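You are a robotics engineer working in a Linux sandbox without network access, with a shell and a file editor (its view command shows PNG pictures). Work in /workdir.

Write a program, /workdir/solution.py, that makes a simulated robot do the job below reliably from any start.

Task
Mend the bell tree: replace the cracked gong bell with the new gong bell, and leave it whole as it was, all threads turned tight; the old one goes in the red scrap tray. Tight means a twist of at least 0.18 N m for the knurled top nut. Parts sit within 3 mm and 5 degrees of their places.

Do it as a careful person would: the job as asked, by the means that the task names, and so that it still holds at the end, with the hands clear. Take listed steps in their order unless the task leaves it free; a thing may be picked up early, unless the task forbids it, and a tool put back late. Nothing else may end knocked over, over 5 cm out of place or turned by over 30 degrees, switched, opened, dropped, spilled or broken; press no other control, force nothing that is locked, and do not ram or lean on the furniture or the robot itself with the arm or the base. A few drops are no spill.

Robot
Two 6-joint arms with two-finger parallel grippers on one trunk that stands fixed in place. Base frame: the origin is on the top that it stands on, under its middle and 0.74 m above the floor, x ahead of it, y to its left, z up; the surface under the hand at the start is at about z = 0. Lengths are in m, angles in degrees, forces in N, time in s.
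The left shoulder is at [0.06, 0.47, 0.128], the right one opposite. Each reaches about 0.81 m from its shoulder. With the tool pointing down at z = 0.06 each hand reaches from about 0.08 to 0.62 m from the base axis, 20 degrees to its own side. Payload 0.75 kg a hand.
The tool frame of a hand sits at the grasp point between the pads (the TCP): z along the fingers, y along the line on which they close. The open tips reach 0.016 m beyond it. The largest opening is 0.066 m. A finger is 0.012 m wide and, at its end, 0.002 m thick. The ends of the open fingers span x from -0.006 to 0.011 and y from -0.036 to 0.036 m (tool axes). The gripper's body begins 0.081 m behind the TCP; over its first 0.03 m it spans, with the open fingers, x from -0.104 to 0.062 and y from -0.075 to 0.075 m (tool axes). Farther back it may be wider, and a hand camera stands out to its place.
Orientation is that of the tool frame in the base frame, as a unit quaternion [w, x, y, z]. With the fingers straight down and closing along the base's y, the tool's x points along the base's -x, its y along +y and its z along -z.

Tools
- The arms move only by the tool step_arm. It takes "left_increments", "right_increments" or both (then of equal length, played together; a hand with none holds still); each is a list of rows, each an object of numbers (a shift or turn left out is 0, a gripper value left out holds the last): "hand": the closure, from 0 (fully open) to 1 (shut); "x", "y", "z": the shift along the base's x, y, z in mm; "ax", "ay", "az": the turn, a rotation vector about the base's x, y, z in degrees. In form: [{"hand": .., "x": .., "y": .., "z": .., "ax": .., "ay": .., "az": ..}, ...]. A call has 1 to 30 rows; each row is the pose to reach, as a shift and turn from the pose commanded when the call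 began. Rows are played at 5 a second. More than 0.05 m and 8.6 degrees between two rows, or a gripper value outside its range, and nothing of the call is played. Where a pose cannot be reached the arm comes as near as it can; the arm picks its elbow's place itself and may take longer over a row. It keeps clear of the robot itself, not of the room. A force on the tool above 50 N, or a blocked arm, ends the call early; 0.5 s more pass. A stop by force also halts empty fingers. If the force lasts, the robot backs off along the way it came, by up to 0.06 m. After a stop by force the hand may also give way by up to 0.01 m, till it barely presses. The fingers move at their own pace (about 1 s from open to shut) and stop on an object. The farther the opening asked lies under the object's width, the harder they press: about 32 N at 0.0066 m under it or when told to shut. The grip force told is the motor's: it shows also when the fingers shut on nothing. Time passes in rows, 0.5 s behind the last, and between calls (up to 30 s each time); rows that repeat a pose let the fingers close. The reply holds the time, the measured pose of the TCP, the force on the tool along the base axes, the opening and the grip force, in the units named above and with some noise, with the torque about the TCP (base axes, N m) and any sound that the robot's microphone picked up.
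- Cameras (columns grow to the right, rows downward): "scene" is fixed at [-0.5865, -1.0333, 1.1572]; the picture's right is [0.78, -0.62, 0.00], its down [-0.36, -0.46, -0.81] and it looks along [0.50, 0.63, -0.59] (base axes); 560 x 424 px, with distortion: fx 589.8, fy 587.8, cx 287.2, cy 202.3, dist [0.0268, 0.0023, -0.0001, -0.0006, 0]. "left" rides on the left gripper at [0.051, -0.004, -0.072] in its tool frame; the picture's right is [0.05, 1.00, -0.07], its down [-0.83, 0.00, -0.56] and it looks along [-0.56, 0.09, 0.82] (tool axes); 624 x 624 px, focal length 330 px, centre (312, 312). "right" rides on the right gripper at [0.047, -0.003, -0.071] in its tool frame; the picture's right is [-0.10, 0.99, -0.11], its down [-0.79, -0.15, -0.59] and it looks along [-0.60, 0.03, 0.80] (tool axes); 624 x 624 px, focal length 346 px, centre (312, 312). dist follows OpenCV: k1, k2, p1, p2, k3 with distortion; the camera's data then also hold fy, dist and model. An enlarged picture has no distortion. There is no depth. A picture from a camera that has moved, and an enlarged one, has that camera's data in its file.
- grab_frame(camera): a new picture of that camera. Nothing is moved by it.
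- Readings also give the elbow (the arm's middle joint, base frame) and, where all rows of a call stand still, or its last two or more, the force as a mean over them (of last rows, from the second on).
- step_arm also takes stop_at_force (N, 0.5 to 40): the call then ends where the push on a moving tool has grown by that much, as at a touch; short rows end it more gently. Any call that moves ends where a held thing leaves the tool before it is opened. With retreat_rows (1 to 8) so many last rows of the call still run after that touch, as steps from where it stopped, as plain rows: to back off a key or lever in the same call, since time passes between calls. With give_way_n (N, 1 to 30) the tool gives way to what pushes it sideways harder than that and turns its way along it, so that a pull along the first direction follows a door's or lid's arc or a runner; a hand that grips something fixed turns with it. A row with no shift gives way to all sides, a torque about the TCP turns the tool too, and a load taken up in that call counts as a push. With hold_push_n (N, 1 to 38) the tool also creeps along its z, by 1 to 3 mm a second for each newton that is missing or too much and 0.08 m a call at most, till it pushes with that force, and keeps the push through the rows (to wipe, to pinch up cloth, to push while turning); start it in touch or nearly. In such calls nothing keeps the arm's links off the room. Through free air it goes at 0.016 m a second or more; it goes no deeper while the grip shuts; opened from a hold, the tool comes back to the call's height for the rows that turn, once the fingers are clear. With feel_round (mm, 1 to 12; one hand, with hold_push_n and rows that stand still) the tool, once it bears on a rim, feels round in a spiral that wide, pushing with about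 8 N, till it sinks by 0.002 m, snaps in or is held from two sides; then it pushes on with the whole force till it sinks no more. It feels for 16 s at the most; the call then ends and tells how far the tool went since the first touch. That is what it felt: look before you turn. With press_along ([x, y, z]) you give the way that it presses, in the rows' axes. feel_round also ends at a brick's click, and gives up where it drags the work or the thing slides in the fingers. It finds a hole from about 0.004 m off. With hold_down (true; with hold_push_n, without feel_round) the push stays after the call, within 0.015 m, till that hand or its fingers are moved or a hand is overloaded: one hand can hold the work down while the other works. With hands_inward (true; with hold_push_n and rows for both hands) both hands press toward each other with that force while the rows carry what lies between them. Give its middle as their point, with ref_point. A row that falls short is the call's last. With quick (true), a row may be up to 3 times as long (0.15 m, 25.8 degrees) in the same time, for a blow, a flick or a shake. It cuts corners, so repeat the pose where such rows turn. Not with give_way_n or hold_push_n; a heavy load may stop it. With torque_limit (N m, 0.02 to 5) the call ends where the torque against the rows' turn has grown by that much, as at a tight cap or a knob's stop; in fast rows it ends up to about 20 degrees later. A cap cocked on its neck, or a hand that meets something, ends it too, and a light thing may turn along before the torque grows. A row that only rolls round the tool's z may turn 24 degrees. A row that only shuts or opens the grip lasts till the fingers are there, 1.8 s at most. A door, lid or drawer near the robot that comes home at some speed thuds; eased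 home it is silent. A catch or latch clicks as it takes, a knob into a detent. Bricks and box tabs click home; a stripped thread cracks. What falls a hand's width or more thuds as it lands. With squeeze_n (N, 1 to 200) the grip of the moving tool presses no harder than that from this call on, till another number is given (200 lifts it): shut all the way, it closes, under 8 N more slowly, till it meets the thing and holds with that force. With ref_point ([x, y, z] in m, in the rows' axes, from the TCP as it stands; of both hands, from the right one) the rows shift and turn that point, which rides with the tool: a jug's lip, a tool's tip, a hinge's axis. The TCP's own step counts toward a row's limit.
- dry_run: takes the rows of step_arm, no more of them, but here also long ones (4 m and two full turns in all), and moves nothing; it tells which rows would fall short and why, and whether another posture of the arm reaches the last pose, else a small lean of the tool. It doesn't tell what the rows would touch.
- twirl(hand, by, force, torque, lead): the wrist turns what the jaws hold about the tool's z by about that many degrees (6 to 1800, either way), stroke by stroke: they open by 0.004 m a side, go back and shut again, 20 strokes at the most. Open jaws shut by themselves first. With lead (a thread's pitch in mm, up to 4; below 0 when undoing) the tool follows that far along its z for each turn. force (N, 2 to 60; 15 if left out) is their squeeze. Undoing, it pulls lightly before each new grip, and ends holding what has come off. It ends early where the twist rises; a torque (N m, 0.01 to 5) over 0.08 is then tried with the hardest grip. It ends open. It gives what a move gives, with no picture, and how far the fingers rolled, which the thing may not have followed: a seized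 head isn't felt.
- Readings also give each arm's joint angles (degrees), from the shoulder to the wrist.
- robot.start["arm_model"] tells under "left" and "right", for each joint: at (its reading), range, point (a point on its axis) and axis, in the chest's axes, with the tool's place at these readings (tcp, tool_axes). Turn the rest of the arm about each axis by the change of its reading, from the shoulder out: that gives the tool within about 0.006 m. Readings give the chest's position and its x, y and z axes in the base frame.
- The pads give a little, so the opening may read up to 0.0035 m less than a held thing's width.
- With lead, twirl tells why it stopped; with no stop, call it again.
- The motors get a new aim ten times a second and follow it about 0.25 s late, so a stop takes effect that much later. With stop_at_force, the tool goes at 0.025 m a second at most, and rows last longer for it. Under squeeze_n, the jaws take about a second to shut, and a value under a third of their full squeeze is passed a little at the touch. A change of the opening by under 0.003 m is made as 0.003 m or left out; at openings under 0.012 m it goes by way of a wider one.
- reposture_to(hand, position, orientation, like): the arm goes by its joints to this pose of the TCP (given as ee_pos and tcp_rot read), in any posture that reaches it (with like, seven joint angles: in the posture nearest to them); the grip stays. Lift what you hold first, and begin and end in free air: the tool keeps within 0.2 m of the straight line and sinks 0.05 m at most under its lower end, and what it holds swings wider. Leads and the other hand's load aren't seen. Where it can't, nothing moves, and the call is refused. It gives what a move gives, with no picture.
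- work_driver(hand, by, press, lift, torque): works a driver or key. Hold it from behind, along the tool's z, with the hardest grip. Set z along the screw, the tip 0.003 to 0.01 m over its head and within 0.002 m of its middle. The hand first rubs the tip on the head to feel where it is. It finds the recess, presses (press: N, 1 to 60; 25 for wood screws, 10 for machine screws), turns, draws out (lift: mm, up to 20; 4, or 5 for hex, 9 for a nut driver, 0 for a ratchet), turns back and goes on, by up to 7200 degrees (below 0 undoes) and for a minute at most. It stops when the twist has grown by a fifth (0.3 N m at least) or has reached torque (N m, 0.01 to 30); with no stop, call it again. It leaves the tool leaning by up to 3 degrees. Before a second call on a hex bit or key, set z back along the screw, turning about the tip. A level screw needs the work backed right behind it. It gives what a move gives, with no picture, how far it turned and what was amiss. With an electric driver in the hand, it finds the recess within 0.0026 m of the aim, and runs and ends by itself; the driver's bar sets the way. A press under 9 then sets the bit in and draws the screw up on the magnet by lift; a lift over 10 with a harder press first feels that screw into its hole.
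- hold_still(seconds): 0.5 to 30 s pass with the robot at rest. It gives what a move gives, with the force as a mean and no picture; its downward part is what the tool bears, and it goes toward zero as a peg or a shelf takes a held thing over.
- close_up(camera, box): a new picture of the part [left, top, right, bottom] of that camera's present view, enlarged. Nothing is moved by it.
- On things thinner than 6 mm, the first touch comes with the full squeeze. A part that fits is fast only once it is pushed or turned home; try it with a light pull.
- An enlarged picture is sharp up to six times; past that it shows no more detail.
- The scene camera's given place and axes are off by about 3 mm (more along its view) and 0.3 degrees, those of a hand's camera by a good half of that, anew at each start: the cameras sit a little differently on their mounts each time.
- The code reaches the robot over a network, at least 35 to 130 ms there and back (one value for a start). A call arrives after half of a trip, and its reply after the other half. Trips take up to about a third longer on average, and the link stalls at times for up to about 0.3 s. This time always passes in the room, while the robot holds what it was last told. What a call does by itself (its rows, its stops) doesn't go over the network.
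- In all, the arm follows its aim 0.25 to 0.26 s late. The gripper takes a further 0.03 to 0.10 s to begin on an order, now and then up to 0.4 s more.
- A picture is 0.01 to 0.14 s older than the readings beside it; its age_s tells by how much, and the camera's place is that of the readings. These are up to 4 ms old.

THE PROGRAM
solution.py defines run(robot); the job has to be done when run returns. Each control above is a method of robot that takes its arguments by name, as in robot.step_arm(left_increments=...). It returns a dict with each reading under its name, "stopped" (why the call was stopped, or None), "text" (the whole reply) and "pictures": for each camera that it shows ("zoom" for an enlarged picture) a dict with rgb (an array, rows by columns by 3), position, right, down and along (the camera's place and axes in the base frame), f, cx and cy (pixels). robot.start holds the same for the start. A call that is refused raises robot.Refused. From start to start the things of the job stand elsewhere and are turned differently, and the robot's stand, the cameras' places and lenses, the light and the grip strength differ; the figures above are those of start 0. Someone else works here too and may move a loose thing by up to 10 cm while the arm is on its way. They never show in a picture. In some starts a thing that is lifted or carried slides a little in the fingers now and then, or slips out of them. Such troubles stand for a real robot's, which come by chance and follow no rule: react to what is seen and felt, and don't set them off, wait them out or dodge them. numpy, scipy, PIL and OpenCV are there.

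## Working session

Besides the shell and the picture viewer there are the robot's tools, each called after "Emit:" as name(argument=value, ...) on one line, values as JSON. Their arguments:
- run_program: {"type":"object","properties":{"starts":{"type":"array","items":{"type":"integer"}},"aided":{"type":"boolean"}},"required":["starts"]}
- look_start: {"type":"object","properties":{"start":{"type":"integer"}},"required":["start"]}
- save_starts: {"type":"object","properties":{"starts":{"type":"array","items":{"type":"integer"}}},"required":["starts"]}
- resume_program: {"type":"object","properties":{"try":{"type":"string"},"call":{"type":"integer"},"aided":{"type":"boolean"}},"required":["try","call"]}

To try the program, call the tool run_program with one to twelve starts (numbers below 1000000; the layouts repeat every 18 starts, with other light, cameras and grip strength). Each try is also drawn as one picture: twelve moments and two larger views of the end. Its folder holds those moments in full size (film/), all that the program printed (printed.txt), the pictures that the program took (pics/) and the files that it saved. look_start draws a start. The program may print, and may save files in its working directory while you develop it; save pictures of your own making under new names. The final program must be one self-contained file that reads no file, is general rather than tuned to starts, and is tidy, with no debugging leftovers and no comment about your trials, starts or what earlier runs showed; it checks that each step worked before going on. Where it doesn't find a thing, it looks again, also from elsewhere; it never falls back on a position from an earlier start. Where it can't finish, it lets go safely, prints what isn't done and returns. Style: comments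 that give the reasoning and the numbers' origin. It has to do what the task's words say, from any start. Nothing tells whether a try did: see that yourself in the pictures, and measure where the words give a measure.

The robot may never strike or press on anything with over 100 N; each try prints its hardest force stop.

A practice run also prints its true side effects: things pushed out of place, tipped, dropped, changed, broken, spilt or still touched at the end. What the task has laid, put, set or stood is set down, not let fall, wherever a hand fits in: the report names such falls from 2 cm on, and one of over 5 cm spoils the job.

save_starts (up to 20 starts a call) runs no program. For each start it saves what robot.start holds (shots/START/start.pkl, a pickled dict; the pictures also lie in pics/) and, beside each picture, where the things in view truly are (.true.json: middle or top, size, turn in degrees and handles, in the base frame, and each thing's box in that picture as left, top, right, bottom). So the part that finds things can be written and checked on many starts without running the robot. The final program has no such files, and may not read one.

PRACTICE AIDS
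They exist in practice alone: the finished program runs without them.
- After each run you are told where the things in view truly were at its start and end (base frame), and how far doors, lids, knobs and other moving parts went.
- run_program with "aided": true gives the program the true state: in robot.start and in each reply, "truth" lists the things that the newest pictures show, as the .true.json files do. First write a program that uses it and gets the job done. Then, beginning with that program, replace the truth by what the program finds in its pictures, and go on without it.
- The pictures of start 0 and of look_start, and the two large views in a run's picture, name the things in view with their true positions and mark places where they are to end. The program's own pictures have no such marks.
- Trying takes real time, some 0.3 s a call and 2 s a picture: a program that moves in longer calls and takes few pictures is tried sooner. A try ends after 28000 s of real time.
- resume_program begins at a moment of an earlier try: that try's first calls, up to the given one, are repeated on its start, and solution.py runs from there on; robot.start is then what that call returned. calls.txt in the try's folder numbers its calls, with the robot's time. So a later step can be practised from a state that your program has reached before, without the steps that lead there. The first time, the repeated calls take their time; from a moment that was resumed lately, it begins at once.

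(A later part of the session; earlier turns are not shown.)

Emit:
run_program(starts=[130,131,132,133,134,135,136,137,138,139,140,155])

```text
start 130: the program ran to its end; ended at 1011 s after 468 calls; force stops 0; side effects: none; picture: runs/052_start130/film.png
truly, at the start (base frame, m): bell tree foot middle [0.257, -0.076, 0.093], turned -89.0 degrees; largest gong bell middle [0.257, -0.076, 0.053], turned -89.0 degrees; large gong bell middle [0.257, -0.076, 0.08], turned -89.0 degrees; new gong bell middle [0.277, -0.291, 0.022], turned -89.0 degrees; small gong bell middle [0.257, -0.076, 0.133], turned -89.0 degrees; smallest gong bell middle [0.257, -0.076, 0.16], turned -89.0 degrees; knurled top nut middle [0.257, -0.076, 0.195], turned -89.0 degrees; cracked gong bell middle [0.257, -0.076, 0.107], turned -89.0 degrees; red scrap tray top [0.277, 0.144, 0.006], turned -95.0 degrees; leaflet middle [0.563, -0.12, 0.132], turned -93.0 degrees; spares tray middle [0.262, -0.333, 0.008], turned -89.0 degrees
truly, at the end (base frame, m): bell tree foot middle [0.257, -0.078, 0.093], turned -90.0 degrees; largest gong bell middle [0.257, -0.078, 0.053], turned -90.0 degrees; large gong bell middle [0.257, -0.078, 0.08], turned -90.0 degrees; new gong bell middle [0.258, -0.078, 0.107], turned -67.0 degrees; small gong bell middle [0.258, -0.078, 0.133], turned -88.0 degrees; smallest gong bell middle [0.257, -0.078, 0.16], turned -89.0 degrees; knurled top nut middle [0.257, -0.078, 0.195], turned 156.0 degrees; cracked gong bell middle [0.28, 0.146, 0.022], turned -75.0 degrees; red scrap tray top [0.277, 0.144, 0.006], turned -95.0 degrees; spares tray middle [0.262, -0.333, 0.008], turned -89.0 degrees; yellow t-shirt middle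 [0.429, -0.607, 0.035], its own corners (two of the hem, then the upper outer ends) [[0.43, -0.528, 0.005], [0.433, -0.601, 0.005], [0.328, -0.65, 0.005], [0.51, -0.558, 0.005]], the middle of its top edge [0.401, -0.69, 0.009], 21% lying open; clothes basket middle [0.42, -0.604, 0.037], turned 176.0 degrees; red scrap tray middle [0.277, 0.144, 0.008], turned -95.0 degrees
The new bell is on the tree, the top nut is tight and the cracked bell lies in the red tray.

start 131: the program ran to its end; ended at 1019 s after 484 calls; force stops 0; side effects: none; picture: runs/052_start131/film.png
truly, at the start (base frame, m): bell tree foot middle [0.266, -0.062, 0.083], turned -88.0 degrees; largest gong bell middle [0.266, -0.062, 0.045], turned -88.0 degrees; large gong bell middle [0.266, -0.062, 0.071], turned -88.0 degrees; new gong bell middle [0.289, -0.277, 0.015], turned -88.0 degrees; small gong bell middle [0.266, -0.062, 0.122], turned -88.0 degrees; smallest gong bell middle [0.266, -0.062, 0.148], turned -88.0 degrees; knurled top nut middle [0.266, -0.062, 0.183], turned -88.0 degrees; cracked gong bell middle [0.266, -0.062, 0.096], turned -88.0 degrees; red scrap tray top [0.284, 0.151, -0.001], turned -121.0 degrees; red scrap tray middle [0.284, 0.151, 0.001], turned -121.0 degrees; spares tray middle [0.284, -0.263, 0.001], turned -88.0 degrees; leaflet middle [0.54, -0.042, 0.125], turned -102.0 degrees
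truly, at the end (base frame, m): bell tree foot middle [0.266, -0.064, 0.083], turned -88.0 degrees; largest gong bell middle [0.266, -0.064, 0.045], turned -89.0 degrees; large gong bell middle [0.267, -0.063, 0.071], turned -89.0 degrees; new gong bell middle [0.266, -0.064, 0.096], turned -66.0 degrees; small gong bell middle [0.266, -0.064, 0.122], turned -86.0 degrees; smallest gong bell middle [0.266, -0.064, 0.148], turned -86.0 degrees; knurled top nut middle [0.266, -0.064, 0.183], turned -34.0 degrees; cracked gong bell middle [0.291, 0.157, 0.015], turned -73.0 degrees; red scrap tray top [0.284, 0.151, -0.001], turned -121.0 degrees; spares tray middle [0.284, -0.263, 0.001], turned -88.0 degrees; yellow t-shirt middle [0.49, -0.551, 0.029], its own corners (two of the hem, then the upper outer ends) [[0.482, -0.472, -0.002], [0.493, -0.544, -0.002], [0.394, -0.604, -0.002], [0.565, -0.493, -0.002]], the middle of its top edge [0.471, -0.636, 0.002], 21% lying open; clothes basket middle [0.481, -0.548, 0.035], turned -178.0 degrees; red scrap tray middle [0.284, 0.151, 0.001], turned -121.0 degrees
The new bell is on the tree, the top nut is tight and the cracked bell lies in the red tray.

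start 132: the program ran to its end; ended at 1019 s after 463 calls; force stops 0; side effects: none; picture: runs/052_start132/film.png
truly, at the start (base frame, m): bell tree foot middle [0.256, -0.055, 0.092], turned -81.0 degrees; largest gong bell middle [0.256, -0.055, 0.052], turned -81.0 degrees; large gong bell middle [0.256, -0.055, 0.079], turned -81.0 degrees; new gong bell middle [0.306, -0.264, 0.02], turned -81.0 degrees; small gong bell middle [0.256, -0.055, 0.133], turned -81.0 degrees; smallest gong bell middle [0.256, -0.055, 0.16], turned -81.0 degrees; knurled top nut middle [0.256, -0.055, 0.196], turned -81.0 degrees; cracked gong bell middle [0.256, -0.055, 0.106], turned -81.0 degrees; red scrap tray top [0.257, 0.164, 0.003], turned -94.0 degrees; red scrap tray middle [0.257, 0.164, 0.005], turned -94.0 degrees; leaflet middle [0.547, -0.164, 0.13], turned -96.0 degrees; spares tray middle [0.287, -0.298, 0.005], turned -79.0 degrees
truly, at the end (base frame, m): bell tree foot middle [0.255, -0.057, 0.092], turned -80.0 degrees; largest gong bell middle [0.254, -0.058, 0.052], turned -81.0 degrees; large gong bell middle [0.254, -0.057, 0.079], turned -81.0 degrees; new gong bell middle [0.254, -0.057, 0.106], turned -58.0 degrees; small gong bell middle [0.254, -0.058, 0.133], turned -82.0 degrees; smallest gong bell middle [0.254, -0.058, 0.16], turned -83.0 degrees; knurled top nut middle [0.255, -0.057, 0.196], turned 104.0 degrees; cracked gong bell middle [0.263, 0.169, 0.02], turned -65.0 degrees; red scrap tray top [0.257, 0.164, 0.003], turned -94.0 degrees; spares tray middle [0.287, -0.298, 0.005], turned -79.0 degrees; yellow t-shirt middle [0.463, -0.583, 0.033], its own corners (two of the hem, then the upper outer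 ends) [[0.459, -0.504, 0.003], [0.466, -0.576, 0.003], [0.363, -0.631, 0.003], [0.541, -0.53, 0.003]], the middle of its top edge [0.438, -0.667, 0.006], 21% lying open; clothes basket middle [0.453, -0.58, 0.035], turned 179.0 degrees; red scrap tray middle [0.257, 0.164, 0.005], turned -94.0 degrees
The new bell is on the tree, the top nut is tight and the cracked bell lies in the red tray.

start 133: the program ran to its end; ended at 968 s after 459 calls; force stops 0; side effects: none; picture: runs/052_start133/film.png
truly, at the start (base frame, m): bell tree foot middle [0.246, -0.093, 0.082], turned -97.0 degrees; largest gong bell middle [0.246, -0.093, 0.043], turned -97.0 degrees; large gong bell middle [0.246, -0.093, 0.069], turned -97.0 degrees; new gong bell middle [0.237, -0.308, 0.013], turned -97.0 degrees; small gong bell middle [0.246, -0.093, 0.121], turned -97.0 degrees; smallest gong bell middle [0.246, -0.093, 0.147], turned -97.0 degrees; knurled top nut middle [0.246, -0.093, 0.181], turned -97.0 degrees; cracked gong bell middle [0.246, -0.093, 0.095], turned -97.0 degrees; red scrap tray top [0.209, 0.156, -0.003], turned -82.0 degrees; leaflet middle [0.526, -0.124, 0.123], turned -76.0 degrees; red scrap tray middle [0.209, 0.156, -0.001], turned -82.0 degrees; spares tray middle [0.256, -0.34, -0.001], turned -91.0 degrees
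truly, at the end (base frame, m): bell tree foot middle [0.244, -0.096, 0.082], turned -96.0 degrees; largest gong bell middle [0.244, -0.096, 0.043], turned -97.0 degrees; large gong bell middle [0.244, -0.096, 0.069], turned -97.0 degrees; new gong bell middle [0.244, -0.095, 0.095], turned -81.0 degrees; small gong bell middle [0.244, -0.096, 0.121], turned -100.0 degrees; smallest gong bell middle [0.245, -0.096, 0.147], turned -100.0 degrees; knurled top nut middle [0.244, -0.096, 0.181], turned -18.0 degrees; cracked gong bell middle [0.209, 0.164, 0.013], turned -84.0 degrees; red scrap tray top [0.209, 0.156, -0.003], turned -82.0 degrees; spares tray middle [0.256, -0.34, -0.001], turned -91.0 degrees; yellow t-shirt middle [0.49, -0.584, 0.026], its own corners (two of the hem, then the upper outer ends) [[0.479, -0.506, -0.004], [0.493, -0.577, -0.004], [0.396, -0.641, -0.004], [0.563, -0.523, -0.004]], the middle of its top edge [0.475, -0.669, 0.0], 20% lying open; clothes basket middle [0.481, -0.582, 0.029], turned -175.0 degrees; red scrap tray middle [0.209, 0.156, -0.001], turned -82.0 degrees
Looking again: the small bell is not where it was.
The new bell is on the tree, the top nut is tight and the cracked bell lies in the red tray.

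start 134: the program ran to its end; ended at 937 s after 446 calls; force stops 0; side effects: none; picture: runs/052_start134/film.png
truly, at the start (base frame, m): bell tree foot middle [0.224, -0.003, 0.098], turned -108.0 degrees; largest gong bell middle [0.224, -0.003, 0.056], turned -108.0 degrees; large gong bell middle [0.224, -0.003, 0.084], turned -108.0 degrees; new gong bell middle [0.17, -0.212, 0.023], turned -108.0 degrees; small gong bell middle [0.224, -0.003, 0.14], turned -108.0 degrees; smallest gong bell middle [0.224, -0.003, 0.168], turned -108.0 degrees; knurled top nut middle [0.224, -0.003, 0.206], turned -108.0 degrees; cracked gong bell middle [0.224, -0.003, 0.112], turned -108.0 degrees; red scrap tray top [0.291, 0.212, 0.005], turned -107.0 degrees; yellow t-shirt middle [0.312, -0.541, 0.034], its own corners (two of the hem, then the upper outer ends) [[0.328, -0.462, 0.005], [0.314, -0.534, 0.005], [0.204, -0.564, 0.004], [0.401, -0.506, 0.004]], the middle of its top edge [0.267, -0.617, 0.009], 21% lying open; clothes basket middle [0.304, -0.535, 0.04], turned 166.0 degrees; red scrap tray middle [0.291, 0.212, 0.007], turned -107.0 degrees; leaflet middle [0.542, -0.014, 0.132], turned -106.0 degrees; spares tray middle [0.179, -0.251, 0.007], turned -150.0 degrees
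truly, at the end (base frame, m): bell tree foot middle [0.223, -0.007, 0.098], turned -109.0 degrees; largest gong bell middle [0.223, -0.007, 0.056], turned -109.0 degrees; large gong bell middle [0.223, -0.007, 0.084], turned -109.0 degrees; new gong bell middle [0.223, -0.007, 0.112], turned -111.0 degrees; small gong bell middle [0.223, -0.007, 0.14], turned -111.0 degrees; smallest gong bell middle [0.223, -0.007, 0.168], turned -111.0 degrees; knurled top nut middle [0.223, -0.007, 0.206], turned 28.0 degrees; cracked gong bell middle [0.295, 0.212, 0.023], turned -84.0 degrees; red scrap tray top [0.291, 0.212, 0.005], turned -107.0 degrees; yellow t-shirt middle [0.312, -0.541, 0.034], its own corners (two of the hem, then the upper outer ends) [[0.328, -0.462, 0.005], [0.314, -0.534, 0.005], [0.204, -0.564, 0.004], [0.401, -0.506, 0.004]], the middle of its top edge [0.267, -0.617, 0.009], 21% lying open; clothes basket middle [0.304, -0.535, 0.04], turned 166.0 degrees; spares tray middle [0.179, -0.251, 0.007], turned -150.0 degrees; red scrap tray middle [0.291, 0.212, 0.007], turned -107.0 degrees
The new bell is on the tree, the top nut is tight and the cracked bell lies in the red tray.

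start 135: the program ran to its end; ended at 976 s after 464 calls; force stops 0; side effects: none; picture: runs/052_start135/film.png
truly, at the start (base frame, m): bell tree foot middle [0.288, -0.081, 0.093], turned -91.0 degrees; largest gong bell middle [0.288, -0.081, 0.052], turned -91.0 degrees; large gong bell middle [0.288, -0.081, 0.079], turned -91.0 degrees; new gong bell middle [0.3, -0.296, 0.021], turned -91.0 degrees; small gong bell middle [0.288, -0.081, 0.133], turned -91.0 degrees; smallest gong bell middle [0.288, -0.081, 0.16], turned -91.0 degrees; knurled top nut middle [0.288, -0.081, 0.197], turned -91.0 degrees; cracked gong bell middle [0.288, -0.081, 0.106], turned -91.0 degrees; red scrap tray top [0.239, 0.189, 0.004], turned -87.0 degrees; red scrap tray middle [0.239, 0.189, 0.006], turned -87.0 degrees; spares tray middle [0.34, -0.298, 0.006], turned -53.0 degrees; leaflet middle [0.554, -0.076, 0.13], turned -81.0 degrees
truly, at the end (base frame, m): bell tree foot middle [0.288, -0.083, 0.093], turned -93.0 degrees; largest gong bell middle [0.288, -0.083, 0.052], turned -93.0 degrees; large gong bell middle [0.288, -0.083, 0.079], turned -93.0 degrees; new gong bell middle [0.289, -0.083, 0.106], turned -69.0 degrees; small gong bell middle [0.288, -0.083, 0.133], turned -91.0 degrees; smallest gong bell middle [0.288, -0.084, 0.16], turned -72.0 degrees; knurled top nut middle [0.288, -0.083, 0.197], turned 35.0 degrees; cracked gong bell middle [0.25, 0.195, 0.021], turned -80.0 degrees; red scrap tray top [0.239, 0.189, 0.004], turned -87.0 degrees; spares tray middle [0.34, -0.299, 0.006], turned -53.0 degrees; red scrap tray middle [0.239, 0.189, 0.006], turned -87.0 degrees; yellow t-shirt middle [0.553, -0.499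, 0.034], its own corners (two of the hem, then the upper outer ends) [[0.535, -0.422, 0.003], [0.556, -0.492, 0.003], [0.465, -0.565, 0.003], [0.619, -0.432, 0.003]], the middle of its top edge [0.547, -0.585, 0.007], 20% lying open; clothes basket middle [0.544, -0.498, 0.038], turned -170.0 degrees
Looking again: the fingers missed the smallest bell.
The new bell is on the tree, the top nut is tight and the cracked bell lies in the red tray.

start 136: the program ran to its end; ended at 974 s after 440 calls; force stops 0; side effects: none; picture: runs/052_start136/film.png
truly, at the start (base frame, m): bell tree foot middle [0.236, -0.08, 0.094], turned -100.0 degrees; largest gong bell middle [0.236, -0.08, 0.052], turned -100.0 degrees; large gong bell middle [0.236, -0.08, 0.08], turned -100.0 degrees; new gong bell middle [0.215, -0.295, 0.02], turned -100.0 degrees; small gong bell middle [0.236, -0.08, 0.136], turned -100.0 degrees; smallest gong bell middle [0.236, -0.08, 0.163], turned -100.0 degrees; knurled top nut middle [0.236, -0.08, 0.201], turned -100.0 degrees; cracked gong bell middle [0.236, -0.08, 0.108], turned -100.0 degrees; red scrap tray top [0.304, 0.206, 0.002], turned -138.0 degrees; spares tray middle [0.182, -0.264, 0.004], turned -113.0 degrees; red scrap tray middle [0.304, 0.206, 0.004], turned -138.0 degrees; leaflet middle [0.573, 0.0, 0.129], turned -108.0 degrees
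truly, at the end (base frame, m): bell tree foot middle [0.235, -0.081, 0.094], turned -100.0 degrees; largest gong bell middle [0.235, -0.082, 0.052], turned -101.0 degrees; large gong bell middle [0.235, -0.082, 0.08], turned -101.0 degrees; new gong bell middle [0.235, -0.081, 0.108], turned -85.0 degrees; small gong bell middle [0.234, -0.081, 0.135], turned -103.0 degrees; smallest gong bell middle [0.235, -0.082, 0.163], turned -103.0 degrees; knurled top nut middle [0.235, -0.081, 0.2], turned 24.0 degrees; cracked gong bell middle [0.31, 0.21, 0.02], turned -74.0 degrees; red scrap tray top [0.304, 0.206, 0.002], turned -138.0 degrees; yellow t-shirt middle [0.376, -0.564, 0.032], its own corners (two of the hem, then the upper outer ends) [[0.386, -0.485, 0.001], [0.381, -0.558, 0.001], [0.27, -0.595, 0.001], [0.461, -0.524, 0.001]], the middle of its top edge [0.338, -0.642, 0.005], 21% lying open; clothes basket middle [0.367, -0.559, 0.034], turned 170.0 degrees; spares tray middle [0.182, -0.264, 0.004], turned -113.0 degrees; red scrap tray middle [0.304, 0.206, 0.004], turned -138.0 degrees
The new bell is on the tree, the top nut is tight and the cracked bell lies in the red tray.

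start 137: the program ran to its end; ended at 1257 s after 587 calls; force stops 0; side effects: none; picture: runs/052_start137/film.png
truly, at the start (base frame, m): bell tree foot middle [0.289, -0.009, 0.09], turned -99.0 degrees; largest gong bell middle [0.289, -0.009, 0.051], turned -99.0 degrees; large gong bell middle [0.289, -0.009, 0.077], turned -99.0 degrees; new gong bell middle [0.271, -0.223, 0.02], turned -99.0 degrees; small gong bell middle [0.289, -0.009, 0.13], turned -99.0 degrees; smallest gong bell middle [0.289, -0.009, 0.157], turned -99.0 degrees; knurled top nut middle [0.289, -0.009, 0.192], turned -99.0 degrees; cracked gong bell middle [0.289, -0.009, 0.104], turned -99.0 degrees; red scrap tray top [0.226, 0.178, 0.004], turned -87.0 degrees; red scrap tray middle [0.226, 0.178, 0.006], turned -87.0 degrees; spares tray middle [0.307, -0.238, 0.006], turned -87.0 degrees; leaflet middle [0.542, -0.067, 0.13], turned -73.0 degrees
truly, at the end (base frame, m): bell tree foot middle [0.292, -0.012, 0.09], turned -97.0 degrees; largest gong bell middle [0.291, -0.013, 0.051], turned -97.0 degrees; large gong bell middle [0.291, -0.013, 0.077], turned -98.0 degrees; new gong bell middle [0.291, -0.013, 0.104], turned -81.0 degrees; small gong bell middle [0.291, -0.012, 0.13], turned -92.0 degrees; smallest gong bell middle [0.292, -0.012, 0.156], turned -104.0 degrees; knurled top nut middle [0.292, -0.012, 0.192], turned -10.0 degrees; cracked gong bell middle [0.229, 0.186, 0.02], turned -97.0 degrees; red scrap tray top [0.226, 0.178, 0.004], turned -87.0 degrees; spares tray middle [0.307, -0.238, 0.006], turned -87.0 degrees; yellow t-shirt middle [0.53, -0.538, 0.033], its own corners (two of the hem, then the upper outer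 ends) [[0.514, -0.461, 0.003], [0.532, -0.531, 0.003], [0.439, -0.601, 0.002], [0.598, -0.473, 0.002]], the middle of its top edge [0.519, -0.625, 0.006], 21% lying open; clothes basket middle [0.52, -0.537, 0.036], turned -172.0 degrees; red scrap tray middle [0.226, 0.178, 0.006], turned -87.0 degrees
Looking again: a part left the fingers.
Looking again: the smallest bell is not where it was.
The new bell is on the tree, the top nut is tight and the cracked bell lies in the red tray.

start 138: the program ran to its end; ended at 854 s after 387 calls; force stops 0; side effects: none; picture: runs/052_start138/film.png
truly, at the start (base frame, m): bell tree foot middle [0.295, -0.047, 0.085], turned -108.0 degrees; largest gong bell middle [0.295, -0.047, 0.045], turned -108.0 degrees; large gong bell middle [0.295, -0.047, 0.072], turned -108.0 degrees; new gong bell middle [0.243, -0.256, 0.014], turned -108.0 degrees; small gong bell middle [0.295, -0.047, 0.124], turned -108.0 degrees; smallest gong bell middle [0.295, -0.047, 0.151], turned -108.0 degrees; knurled top nut middle [0.295, -0.047, 0.186], turned -108.0 degrees; cracked gong bell middle [0.295, -0.047, 0.098], turned -108.0 degrees; red scrap tray top [0.321, 0.195, -0.002], turned -108.0 degrees; red scrap tray middle [0.321, 0.195, 0.0], turned -108.0 degrees; spares tray middle [0.212, -0.274, 0.0], turned -90.0 degrees; leaflet middle [0.578, 0.102, 0.125], turned -93.0 degrees
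truly, at the end (base frame, m): bell tree foot middle [0.289, -0.047, 0.085], turned -102.0 degrees; largest gong bell middle [0.289, -0.047, 0.045], turned -102.0 degrees; large gong bell middle [0.29, -0.047, 0.072], turned -102.0 degrees; new gong bell middle [0.289, -0.048, 0.098], turned -96.0 degrees; small gong bell middle [0.289, -0.048, 0.125], turned -106.0 degrees; smallest gong bell middle [0.289, -0.048, 0.151], turned -102.0 degrees; cracked gong bell middle [0.326, 0.199, 0.014], turned -81.0 degrees; red scrap tray top [0.322, 0.195, -0.002], turned -108.0 degrees; yellow t-shirt middle [0.432, -0.538, 0.028], its own corners (two of the hem, then the upper outer ends) [[0.436, -0.458, -0.003], [0.437, -0.531, -0.003], [0.33, -0.577, -0.003], [0.514, -0.491, -0.003]], the middle of its top edge [0.401, -0.619, 0.001], 21% lying open; clothes basket middle [0.423, -0.534, 0.032], turned 174.0 degrees; spares tray middle [0.212, -0.274, 0.0], turned -90.0 degrees; red scrap tray middle [0.322, 0.195, 0.0], turned -108.0 degrees
Looking again: the top nut does not stand where it was set down.
Looking again: the top nut is not where it was.
Looking again: the top nut is not where it was.
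Looking again: the top nut is not where it was.
Looking again: the top nut is not where it was.
Looking again: the top nut is not where it was.
Looking again: the top nut is not where it was.
Looking again: the top nut is not where it was.
Looking again: the top nut is not where it was.
Stopped: the top nut could not be brought to its place. Not done: fasten the top nut.

start 139: the program ran to its end; ended at 694 s after 292 calls; force stops 0; side effects: none; picture: runs/052_start139/film.png
truly, at the start (base frame, m): bell tree foot middle [0.272, -0.091, 0.096], turned -91.0 degrees; largest gong bell middle [0.272, -0.091, 0.055], turned -91.0 degrees; large gong bell middle [0.272, -0.091, 0.083], turned -91.0 degrees; new gong bell middle [0.283, -0.307, 0.023], turned -91.0 degrees; small gong bell middle [0.272, -0.091, 0.138], turned -91.0 degrees; smallest gong bell middle [0.272, -0.091, 0.166], turned -91.0 degrees; knurled top nut middle [0.272, -0.091, 0.203], turned -91.0 degrees; cracked gong bell middle [0.272, -0.091, 0.11], turned -91.0 degrees; red scrap tray top [0.261, 0.167, 0.005], turned -96.0 degrees; spares tray middle [0.271, -0.306, 0.007], turned -91.0 degrees; leaflet middle [0.539, -0.129, 0.132], turned -87.0 degrees; red scrap tray middle [0.261, 0.167, 0.007], turned -96.0 degrees
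truly, at the end (base frame, m): bell tree foot middle [0.27, -0.091, 0.096], turned -89.0 degrees; largest gong bell middle [0.27, -0.091, 0.055], turned -89.0 degrees; large gong bell middle [0.27, -0.091, 0.083], turned -89.0 degrees; new gong bell middle [0.283, -0.308, 0.023], turned -90.0 degrees; small gong bell middle [0.27, -0.091, 0.138], turned -89.0 degrees; smallest gong bell middle [0.27, -0.091, 0.166], turned -89.0 degrees; knurled top nut middle [-0.004, -0.262, 0.01], turned -158.0 degrees; cracked gong bell middle [0.27, -0.091, 0.111], turned -89.0 degrees; red scrap tray top [0.261, 0.167, 0.005], turned -96.0 degrees; spares tray middle [0.271, -0.311, 0.007], turned -88.0 degrees; yellow t-shirt middle [0.462, -0.604, 0.036], its own corners (two of the hem, then the upper outer ends) [[0.458, -0.525, 0.005], [0.466, -0.598, 0.005], [0.363, -0.653, 0.005], [0.54, -0.551, 0.005]], the middle of its top edge [0.438, -0.688, 0.009], 20% lying open; clothes basket middle [0.453, -0.601, 0.042], turned 179.0 degrees; red scrap tray middle [0.261, 0.167, 0.007], turned -96.0 degrees
Looking again: a part left the fingers.
Looking again: the top nut is not where it was.
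Looking again: the top nut is not where it was.
Looking again: the top nut is not where it was.
Looking again: the top nut is not where it was.
Looking again: the top nut is not where it was.
Looking again: the top nut is not where it was.
Looking again: a part left the fingers.
Stopped: the top nut could not be brought to its place. Not done: take off the top nut, take off the smallest bell, take off the small bell, scrap the cracked bell, put on the new bell, put on the small bell, put on the smallest bell, fasten the top nut.

start 140: the program ran to its end; ended at 993 s after 479 calls; force stops 0; side effects: none; picture: runs/052_start140/film.png
truly, at the start (base frame, m): bell tree foot middle [0.249, -0.046, 0.092], turned -115.0 degrees; largest gong bell middle [0.249, -0.046, 0.053], turned -115.0 degrees; large gong bell middle [0.249, -0.046, 0.079], turned -115.0 degrees; new gong bell middle [0.17, -0.247, 0.022], turned -115.0 degrees; small gong bell middle [0.249, -0.046, 0.132], turned -115.0 degrees; smallest gong bell middle [0.249, -0.046, 0.159], turned -115.0 degrees; knurled top nut middle [0.249, -0.046, 0.194], turned -115.0 degrees; cracked gong bell middle [0.249, -0.046, 0.106], turned -115.0 degrees; red scrap tray top [0.226, 0.178, 0.005], turned -102.0 degrees; red scrap tray middle [0.226, 0.178, 0.007], turned -102.0 degrees; leaflet middle [0.504, -0.008, 0.132], turned -91.0 degrees; spares tray middle [0.179, -0.296, 0.007], turned -109.0 degrees
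truly, at the end (base frame, m): bell tree foot middle [0.249, -0.048, 0.092], turned -116.0 degrees; largest gong bell middle [0.249, -0.048, 0.053], turned -117.0 degrees; large gong bell middle [0.249, -0.048, 0.079], turned -117.0 degrees; new gong bell middle [0.248, -0.049, 0.106], turned -116.0 degrees; small gong bell middle [0.249, -0.049, 0.132], turned -116.0 degrees; smallest gong bell middle [0.249, -0.049, 0.159], turned -117.0 degrees; knurled top nut middle [0.249, -0.048, 0.194], turned -56.0 degrees; cracked gong bell middle [0.241, 0.189, 0.022], turned -97.0 degrees; red scrap tray top [0.226, 0.178, 0.005], turned -102.0 degrees; yellow t-shirt middle [0.369, -0.586, 0.035], its own corners (two of the hem, then the upper outer ends) [[0.372, -0.506, 0.005], [0.374, -0.579, 0.005], [0.267, -0.626, 0.004], [0.451, -0.538, 0.004]], the middle of its top edge [0.339, -0.667, 0.008], 21% lying open; clothes basket middle [0.36, -0.582, 0.037], turned 175.0 degrees; spares tray middle [0.179, -0.296, 0.007], turned -109.0 degrees; red scrap tray middle [0.226, 0.178, 0.007], turned -102.0 degrees
The new bell is on the tree, the top nut is tight and the cracked bell lies in the red tray.

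start 155: the program ran to its end; ended at 1148 s after 544 calls; force stops 0; side effects: none; picture: runs/052_start155/film.png
truly, at the start (base frame, m): bell tree foot middle [0.289, -0.009, 0.09], turned -99.0 degrees; largest gong bell middle [0.289, -0.009, 0.051], turned -99.0 degrees; large gong bell middle [0.289, -0.009, 0.077], turned -99.0 degrees; new gong bell middle [0.271, -0.223, 0.02], turned -99.0 degrees; small gong bell middle [0.289, -0.009, 0.13], turned -99.0 degrees; smallest gong bell middle [0.289, -0.009, 0.157], turned -99.0 degrees; knurled top nut middle [0.289, -0.009, 0.192], turned -99.0 degrees; cracked gong bell middle [0.289, -0.009, 0.104], turned -99.0 degrees; red scrap tray top [0.226, 0.178, 0.004], turned -87.0 degrees; red scrap tray middle [0.226, 0.178, 0.006], turned -87.0 degrees; spares tray middle [0.307, -0.238, 0.006], turned -87.0 degrees; leaflet middle [0.543, -0.067, 0.13], turned -73.0 degrees
truly, at the end (base frame, m): bell tree foot middle [0.287, -0.017, 0.09], turned -98.0 degrees; largest gong bell middle [0.287, -0.018, 0.051], turned -99.0 degrees; large gong bell middle [0.287, -0.018, 0.077], turned -99.0 degrees; new gong bell middle [0.286, -0.018, 0.104], turned -90.0 degrees; small gong bell middle [0.287, -0.017, 0.13], turned -99.0 degrees; smallest gong bell middle [0.286, -0.017, 0.156], turned -101.0 degrees; knurled top nut middle [0.287, -0.017, 0.192], turned -24.0 degrees; cracked gong bell middle [0.23, 0.186, 0.02], turned -93.0 degrees; red scrap tray top [0.226, 0.177, 0.004], turned -87.0 degrees; spares tray middle [0.307, -0.238, 0.006], turned -87.0 degrees; yellow t-shirt middle [0.53, -0.538, 0.033], its own corners (two of the hem, then the upper outer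 ends) [[0.514, -0.461, 0.003], [0.533, -0.531, 0.003], [0.44, -0.601, 0.002], [0.598, -0.473, 0.002]], the middle of its top edge [0.519, -0.625, 0.006], 21% lying open; clothes basket middle [0.52, -0.537, 0.036], turned -172.0 degrees; red scrap tray middle [0.226, 0.177, 0.006], turned -87.0 degrees
The new bell is on the tree, the top nut is tight and the cracked bell lies in the red tray.
```

```bash
cd /workdir && ls dev runs | head -150 && wc -l dev/core.py dev/job.py && ls runs/052_start138 | head -100
```

```text
dev:
P.pkl
__pycache__
a10.py
a4.pkl
a4.py
a4b.py
a9.pkl
a9.py
base.py
brief.sh
brk.py
build.py
calib.py
catch.py
core.py
dbg.py
drv.py
e1.py
e10.py
e11.py
e12.py
e13.py
e2.py
e3.py
e4.py
e5.py
e6.py
e7.py
e8.py
e9.py
ed.py
exp.py
fing.py
fing2.py
job.py
kin.py
lay.py
lowpics.py
m1.py
m2.py
m3.py
m4.py
m5.py
mont.py
near.py
old
p1.py
p10.py
p11.py
p12.py
p2.py
p3.py
p4.py
p5.py
p6.py
p7.py
p8.py
p9.py
plot.py
reach.py
rect.py
state.pkl
t1.py
topple.py
tr.py
util.py
vis0.py
vis1.py

runs:
020_start1
020_start6
021_start1
021_start2
021_start6
022_start1
022_start6
023_start1
024_start2
024_start3
024_start6
024_start8
025_start2
025_start22
025_start23
025_start3
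025_start6
026_start20
026_start25
026_start26
026_start27
026_start28
026_start30
026_start31
026_start32
026_start33
026_start34
026_start35
026_start36
027_start3
027_start33
027_start36
028_start36
029_start36
030_start100
030_start101
030_start102
030_start103
030_start104
030_start105
031_start102
032_start102
033_start102
034_start102
035_start102
036_start102
037_start102
038_start102
039_start36
040_start36
041_start106
041_start107
041_start108
041_start109
041_start110
041_start111
041_start112
041_start113
041_start114
041_start115
041_start116
041_start117
042_start111
043_start115
044_start118
044_start119
044_start120
044_start121
044_start122
044_start123
044_start124
044_start125
044_start126
044_start127
044_start128
044_start129
045_start101
045_start119
045_start124
  720 dev/core.py
  771 dev/job.py
 1491 total
calls.txt
film
film.png
log.txt
pics
printed.txt
s0.pkl
s1.pkl
s2.pkl
s3.pkl
s4.pkl
s5.pkl
s6.pkl
s7.pkl
s_.pkl
solution.py
v0004_1_spot.jpg
v0006_2_spot.jpg
v0008_3_spot.jpg
v0010_4_spot.jpg
v0012_5_spot.jpg
v0014_6_spot.jpg
v0016_7_spot.jpg
v0018_8_spot.jpg
v0020_9_spot.jpg
v0027_10_spot.jpg
v0029_11_spot.jpg
v0031_12_spot.jpg
v0033_13_spot.jpg
v0035_14_spot.jpg
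v0037_15_spot.jpg
v0039_16_spot.jpg
v0041_17_spot.jpg
v0043_18_spot.jpg
v0049_19_part.jpg
v0051_20_part.jpg
v0053_21_tree.jpg
v0053_22_top.jpg
v0055_23_tree.jpg
v0055_24_top.jpg
v0067_25_tree.jpg
v0067_26_top.jpg
v0080_27_tree.jpg
v0080_28_top.jpg
v0094_29_tree.jpg
v0094_30_top.jpg
v0105_31_tree.jpg
v0105_32_top.jpg
v0116_33_tree.jpg
v0116_34_top.jpg
v0129_35_tree.jpg
v0129_36_top.jpg
v0138_37_held.jpg
v0140_38_held.jpg
v0146_39_held.jpg
v0154_40_part.jpg
v0158_41_spot.jpg
v0158_42_tree.jpg
v0158_43_top.jpg
v0160_44_part.jpg
v0162_45_part.jpg
v0164_46_tree.jpg
v0174_47_held.jpg
v0177_48_held.jpg
v0185_49_part.jpg
v0187_50_tree.jpg
v0195_51_held.jpg
v0197_52_held.jpg
v0205_53_part.jpg
v0209_54_tree.jpg
v0224_55_held.jpg
v0227_56_held.jpg
v0235_57_part.jpg
v0238_58_part.jpg
v0240_59_part.jpg
v0246_60_held.jpg
v0248_61_held.jpg
v0248_62_tree.jpg
v0250_63_held.jpg
v0262_64_tree.jpg
v0262_65_top.jpg
v0264_66_part.jpg
v0266_67_part.jpg
v0273_68_held.jpg
v0275_69_held.jpg
v0275_70_tree.jpg
v0277_71_held.jpg
v0287_72_tree.jpg
v0287_73_top.jpg
v0289_74_part.jpg
v0291_75_part.jpg
v0297_76_held.jpg
v0299_77_held.jpg
v0299_78_tree.jpg
v0301_79_held.jpg
v0312_80_tree.jpg
v0312_81_top.jpg
v0314_82_part.jpg
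v0318_83_spot.jpg
v0318_84_tree.jpg
```

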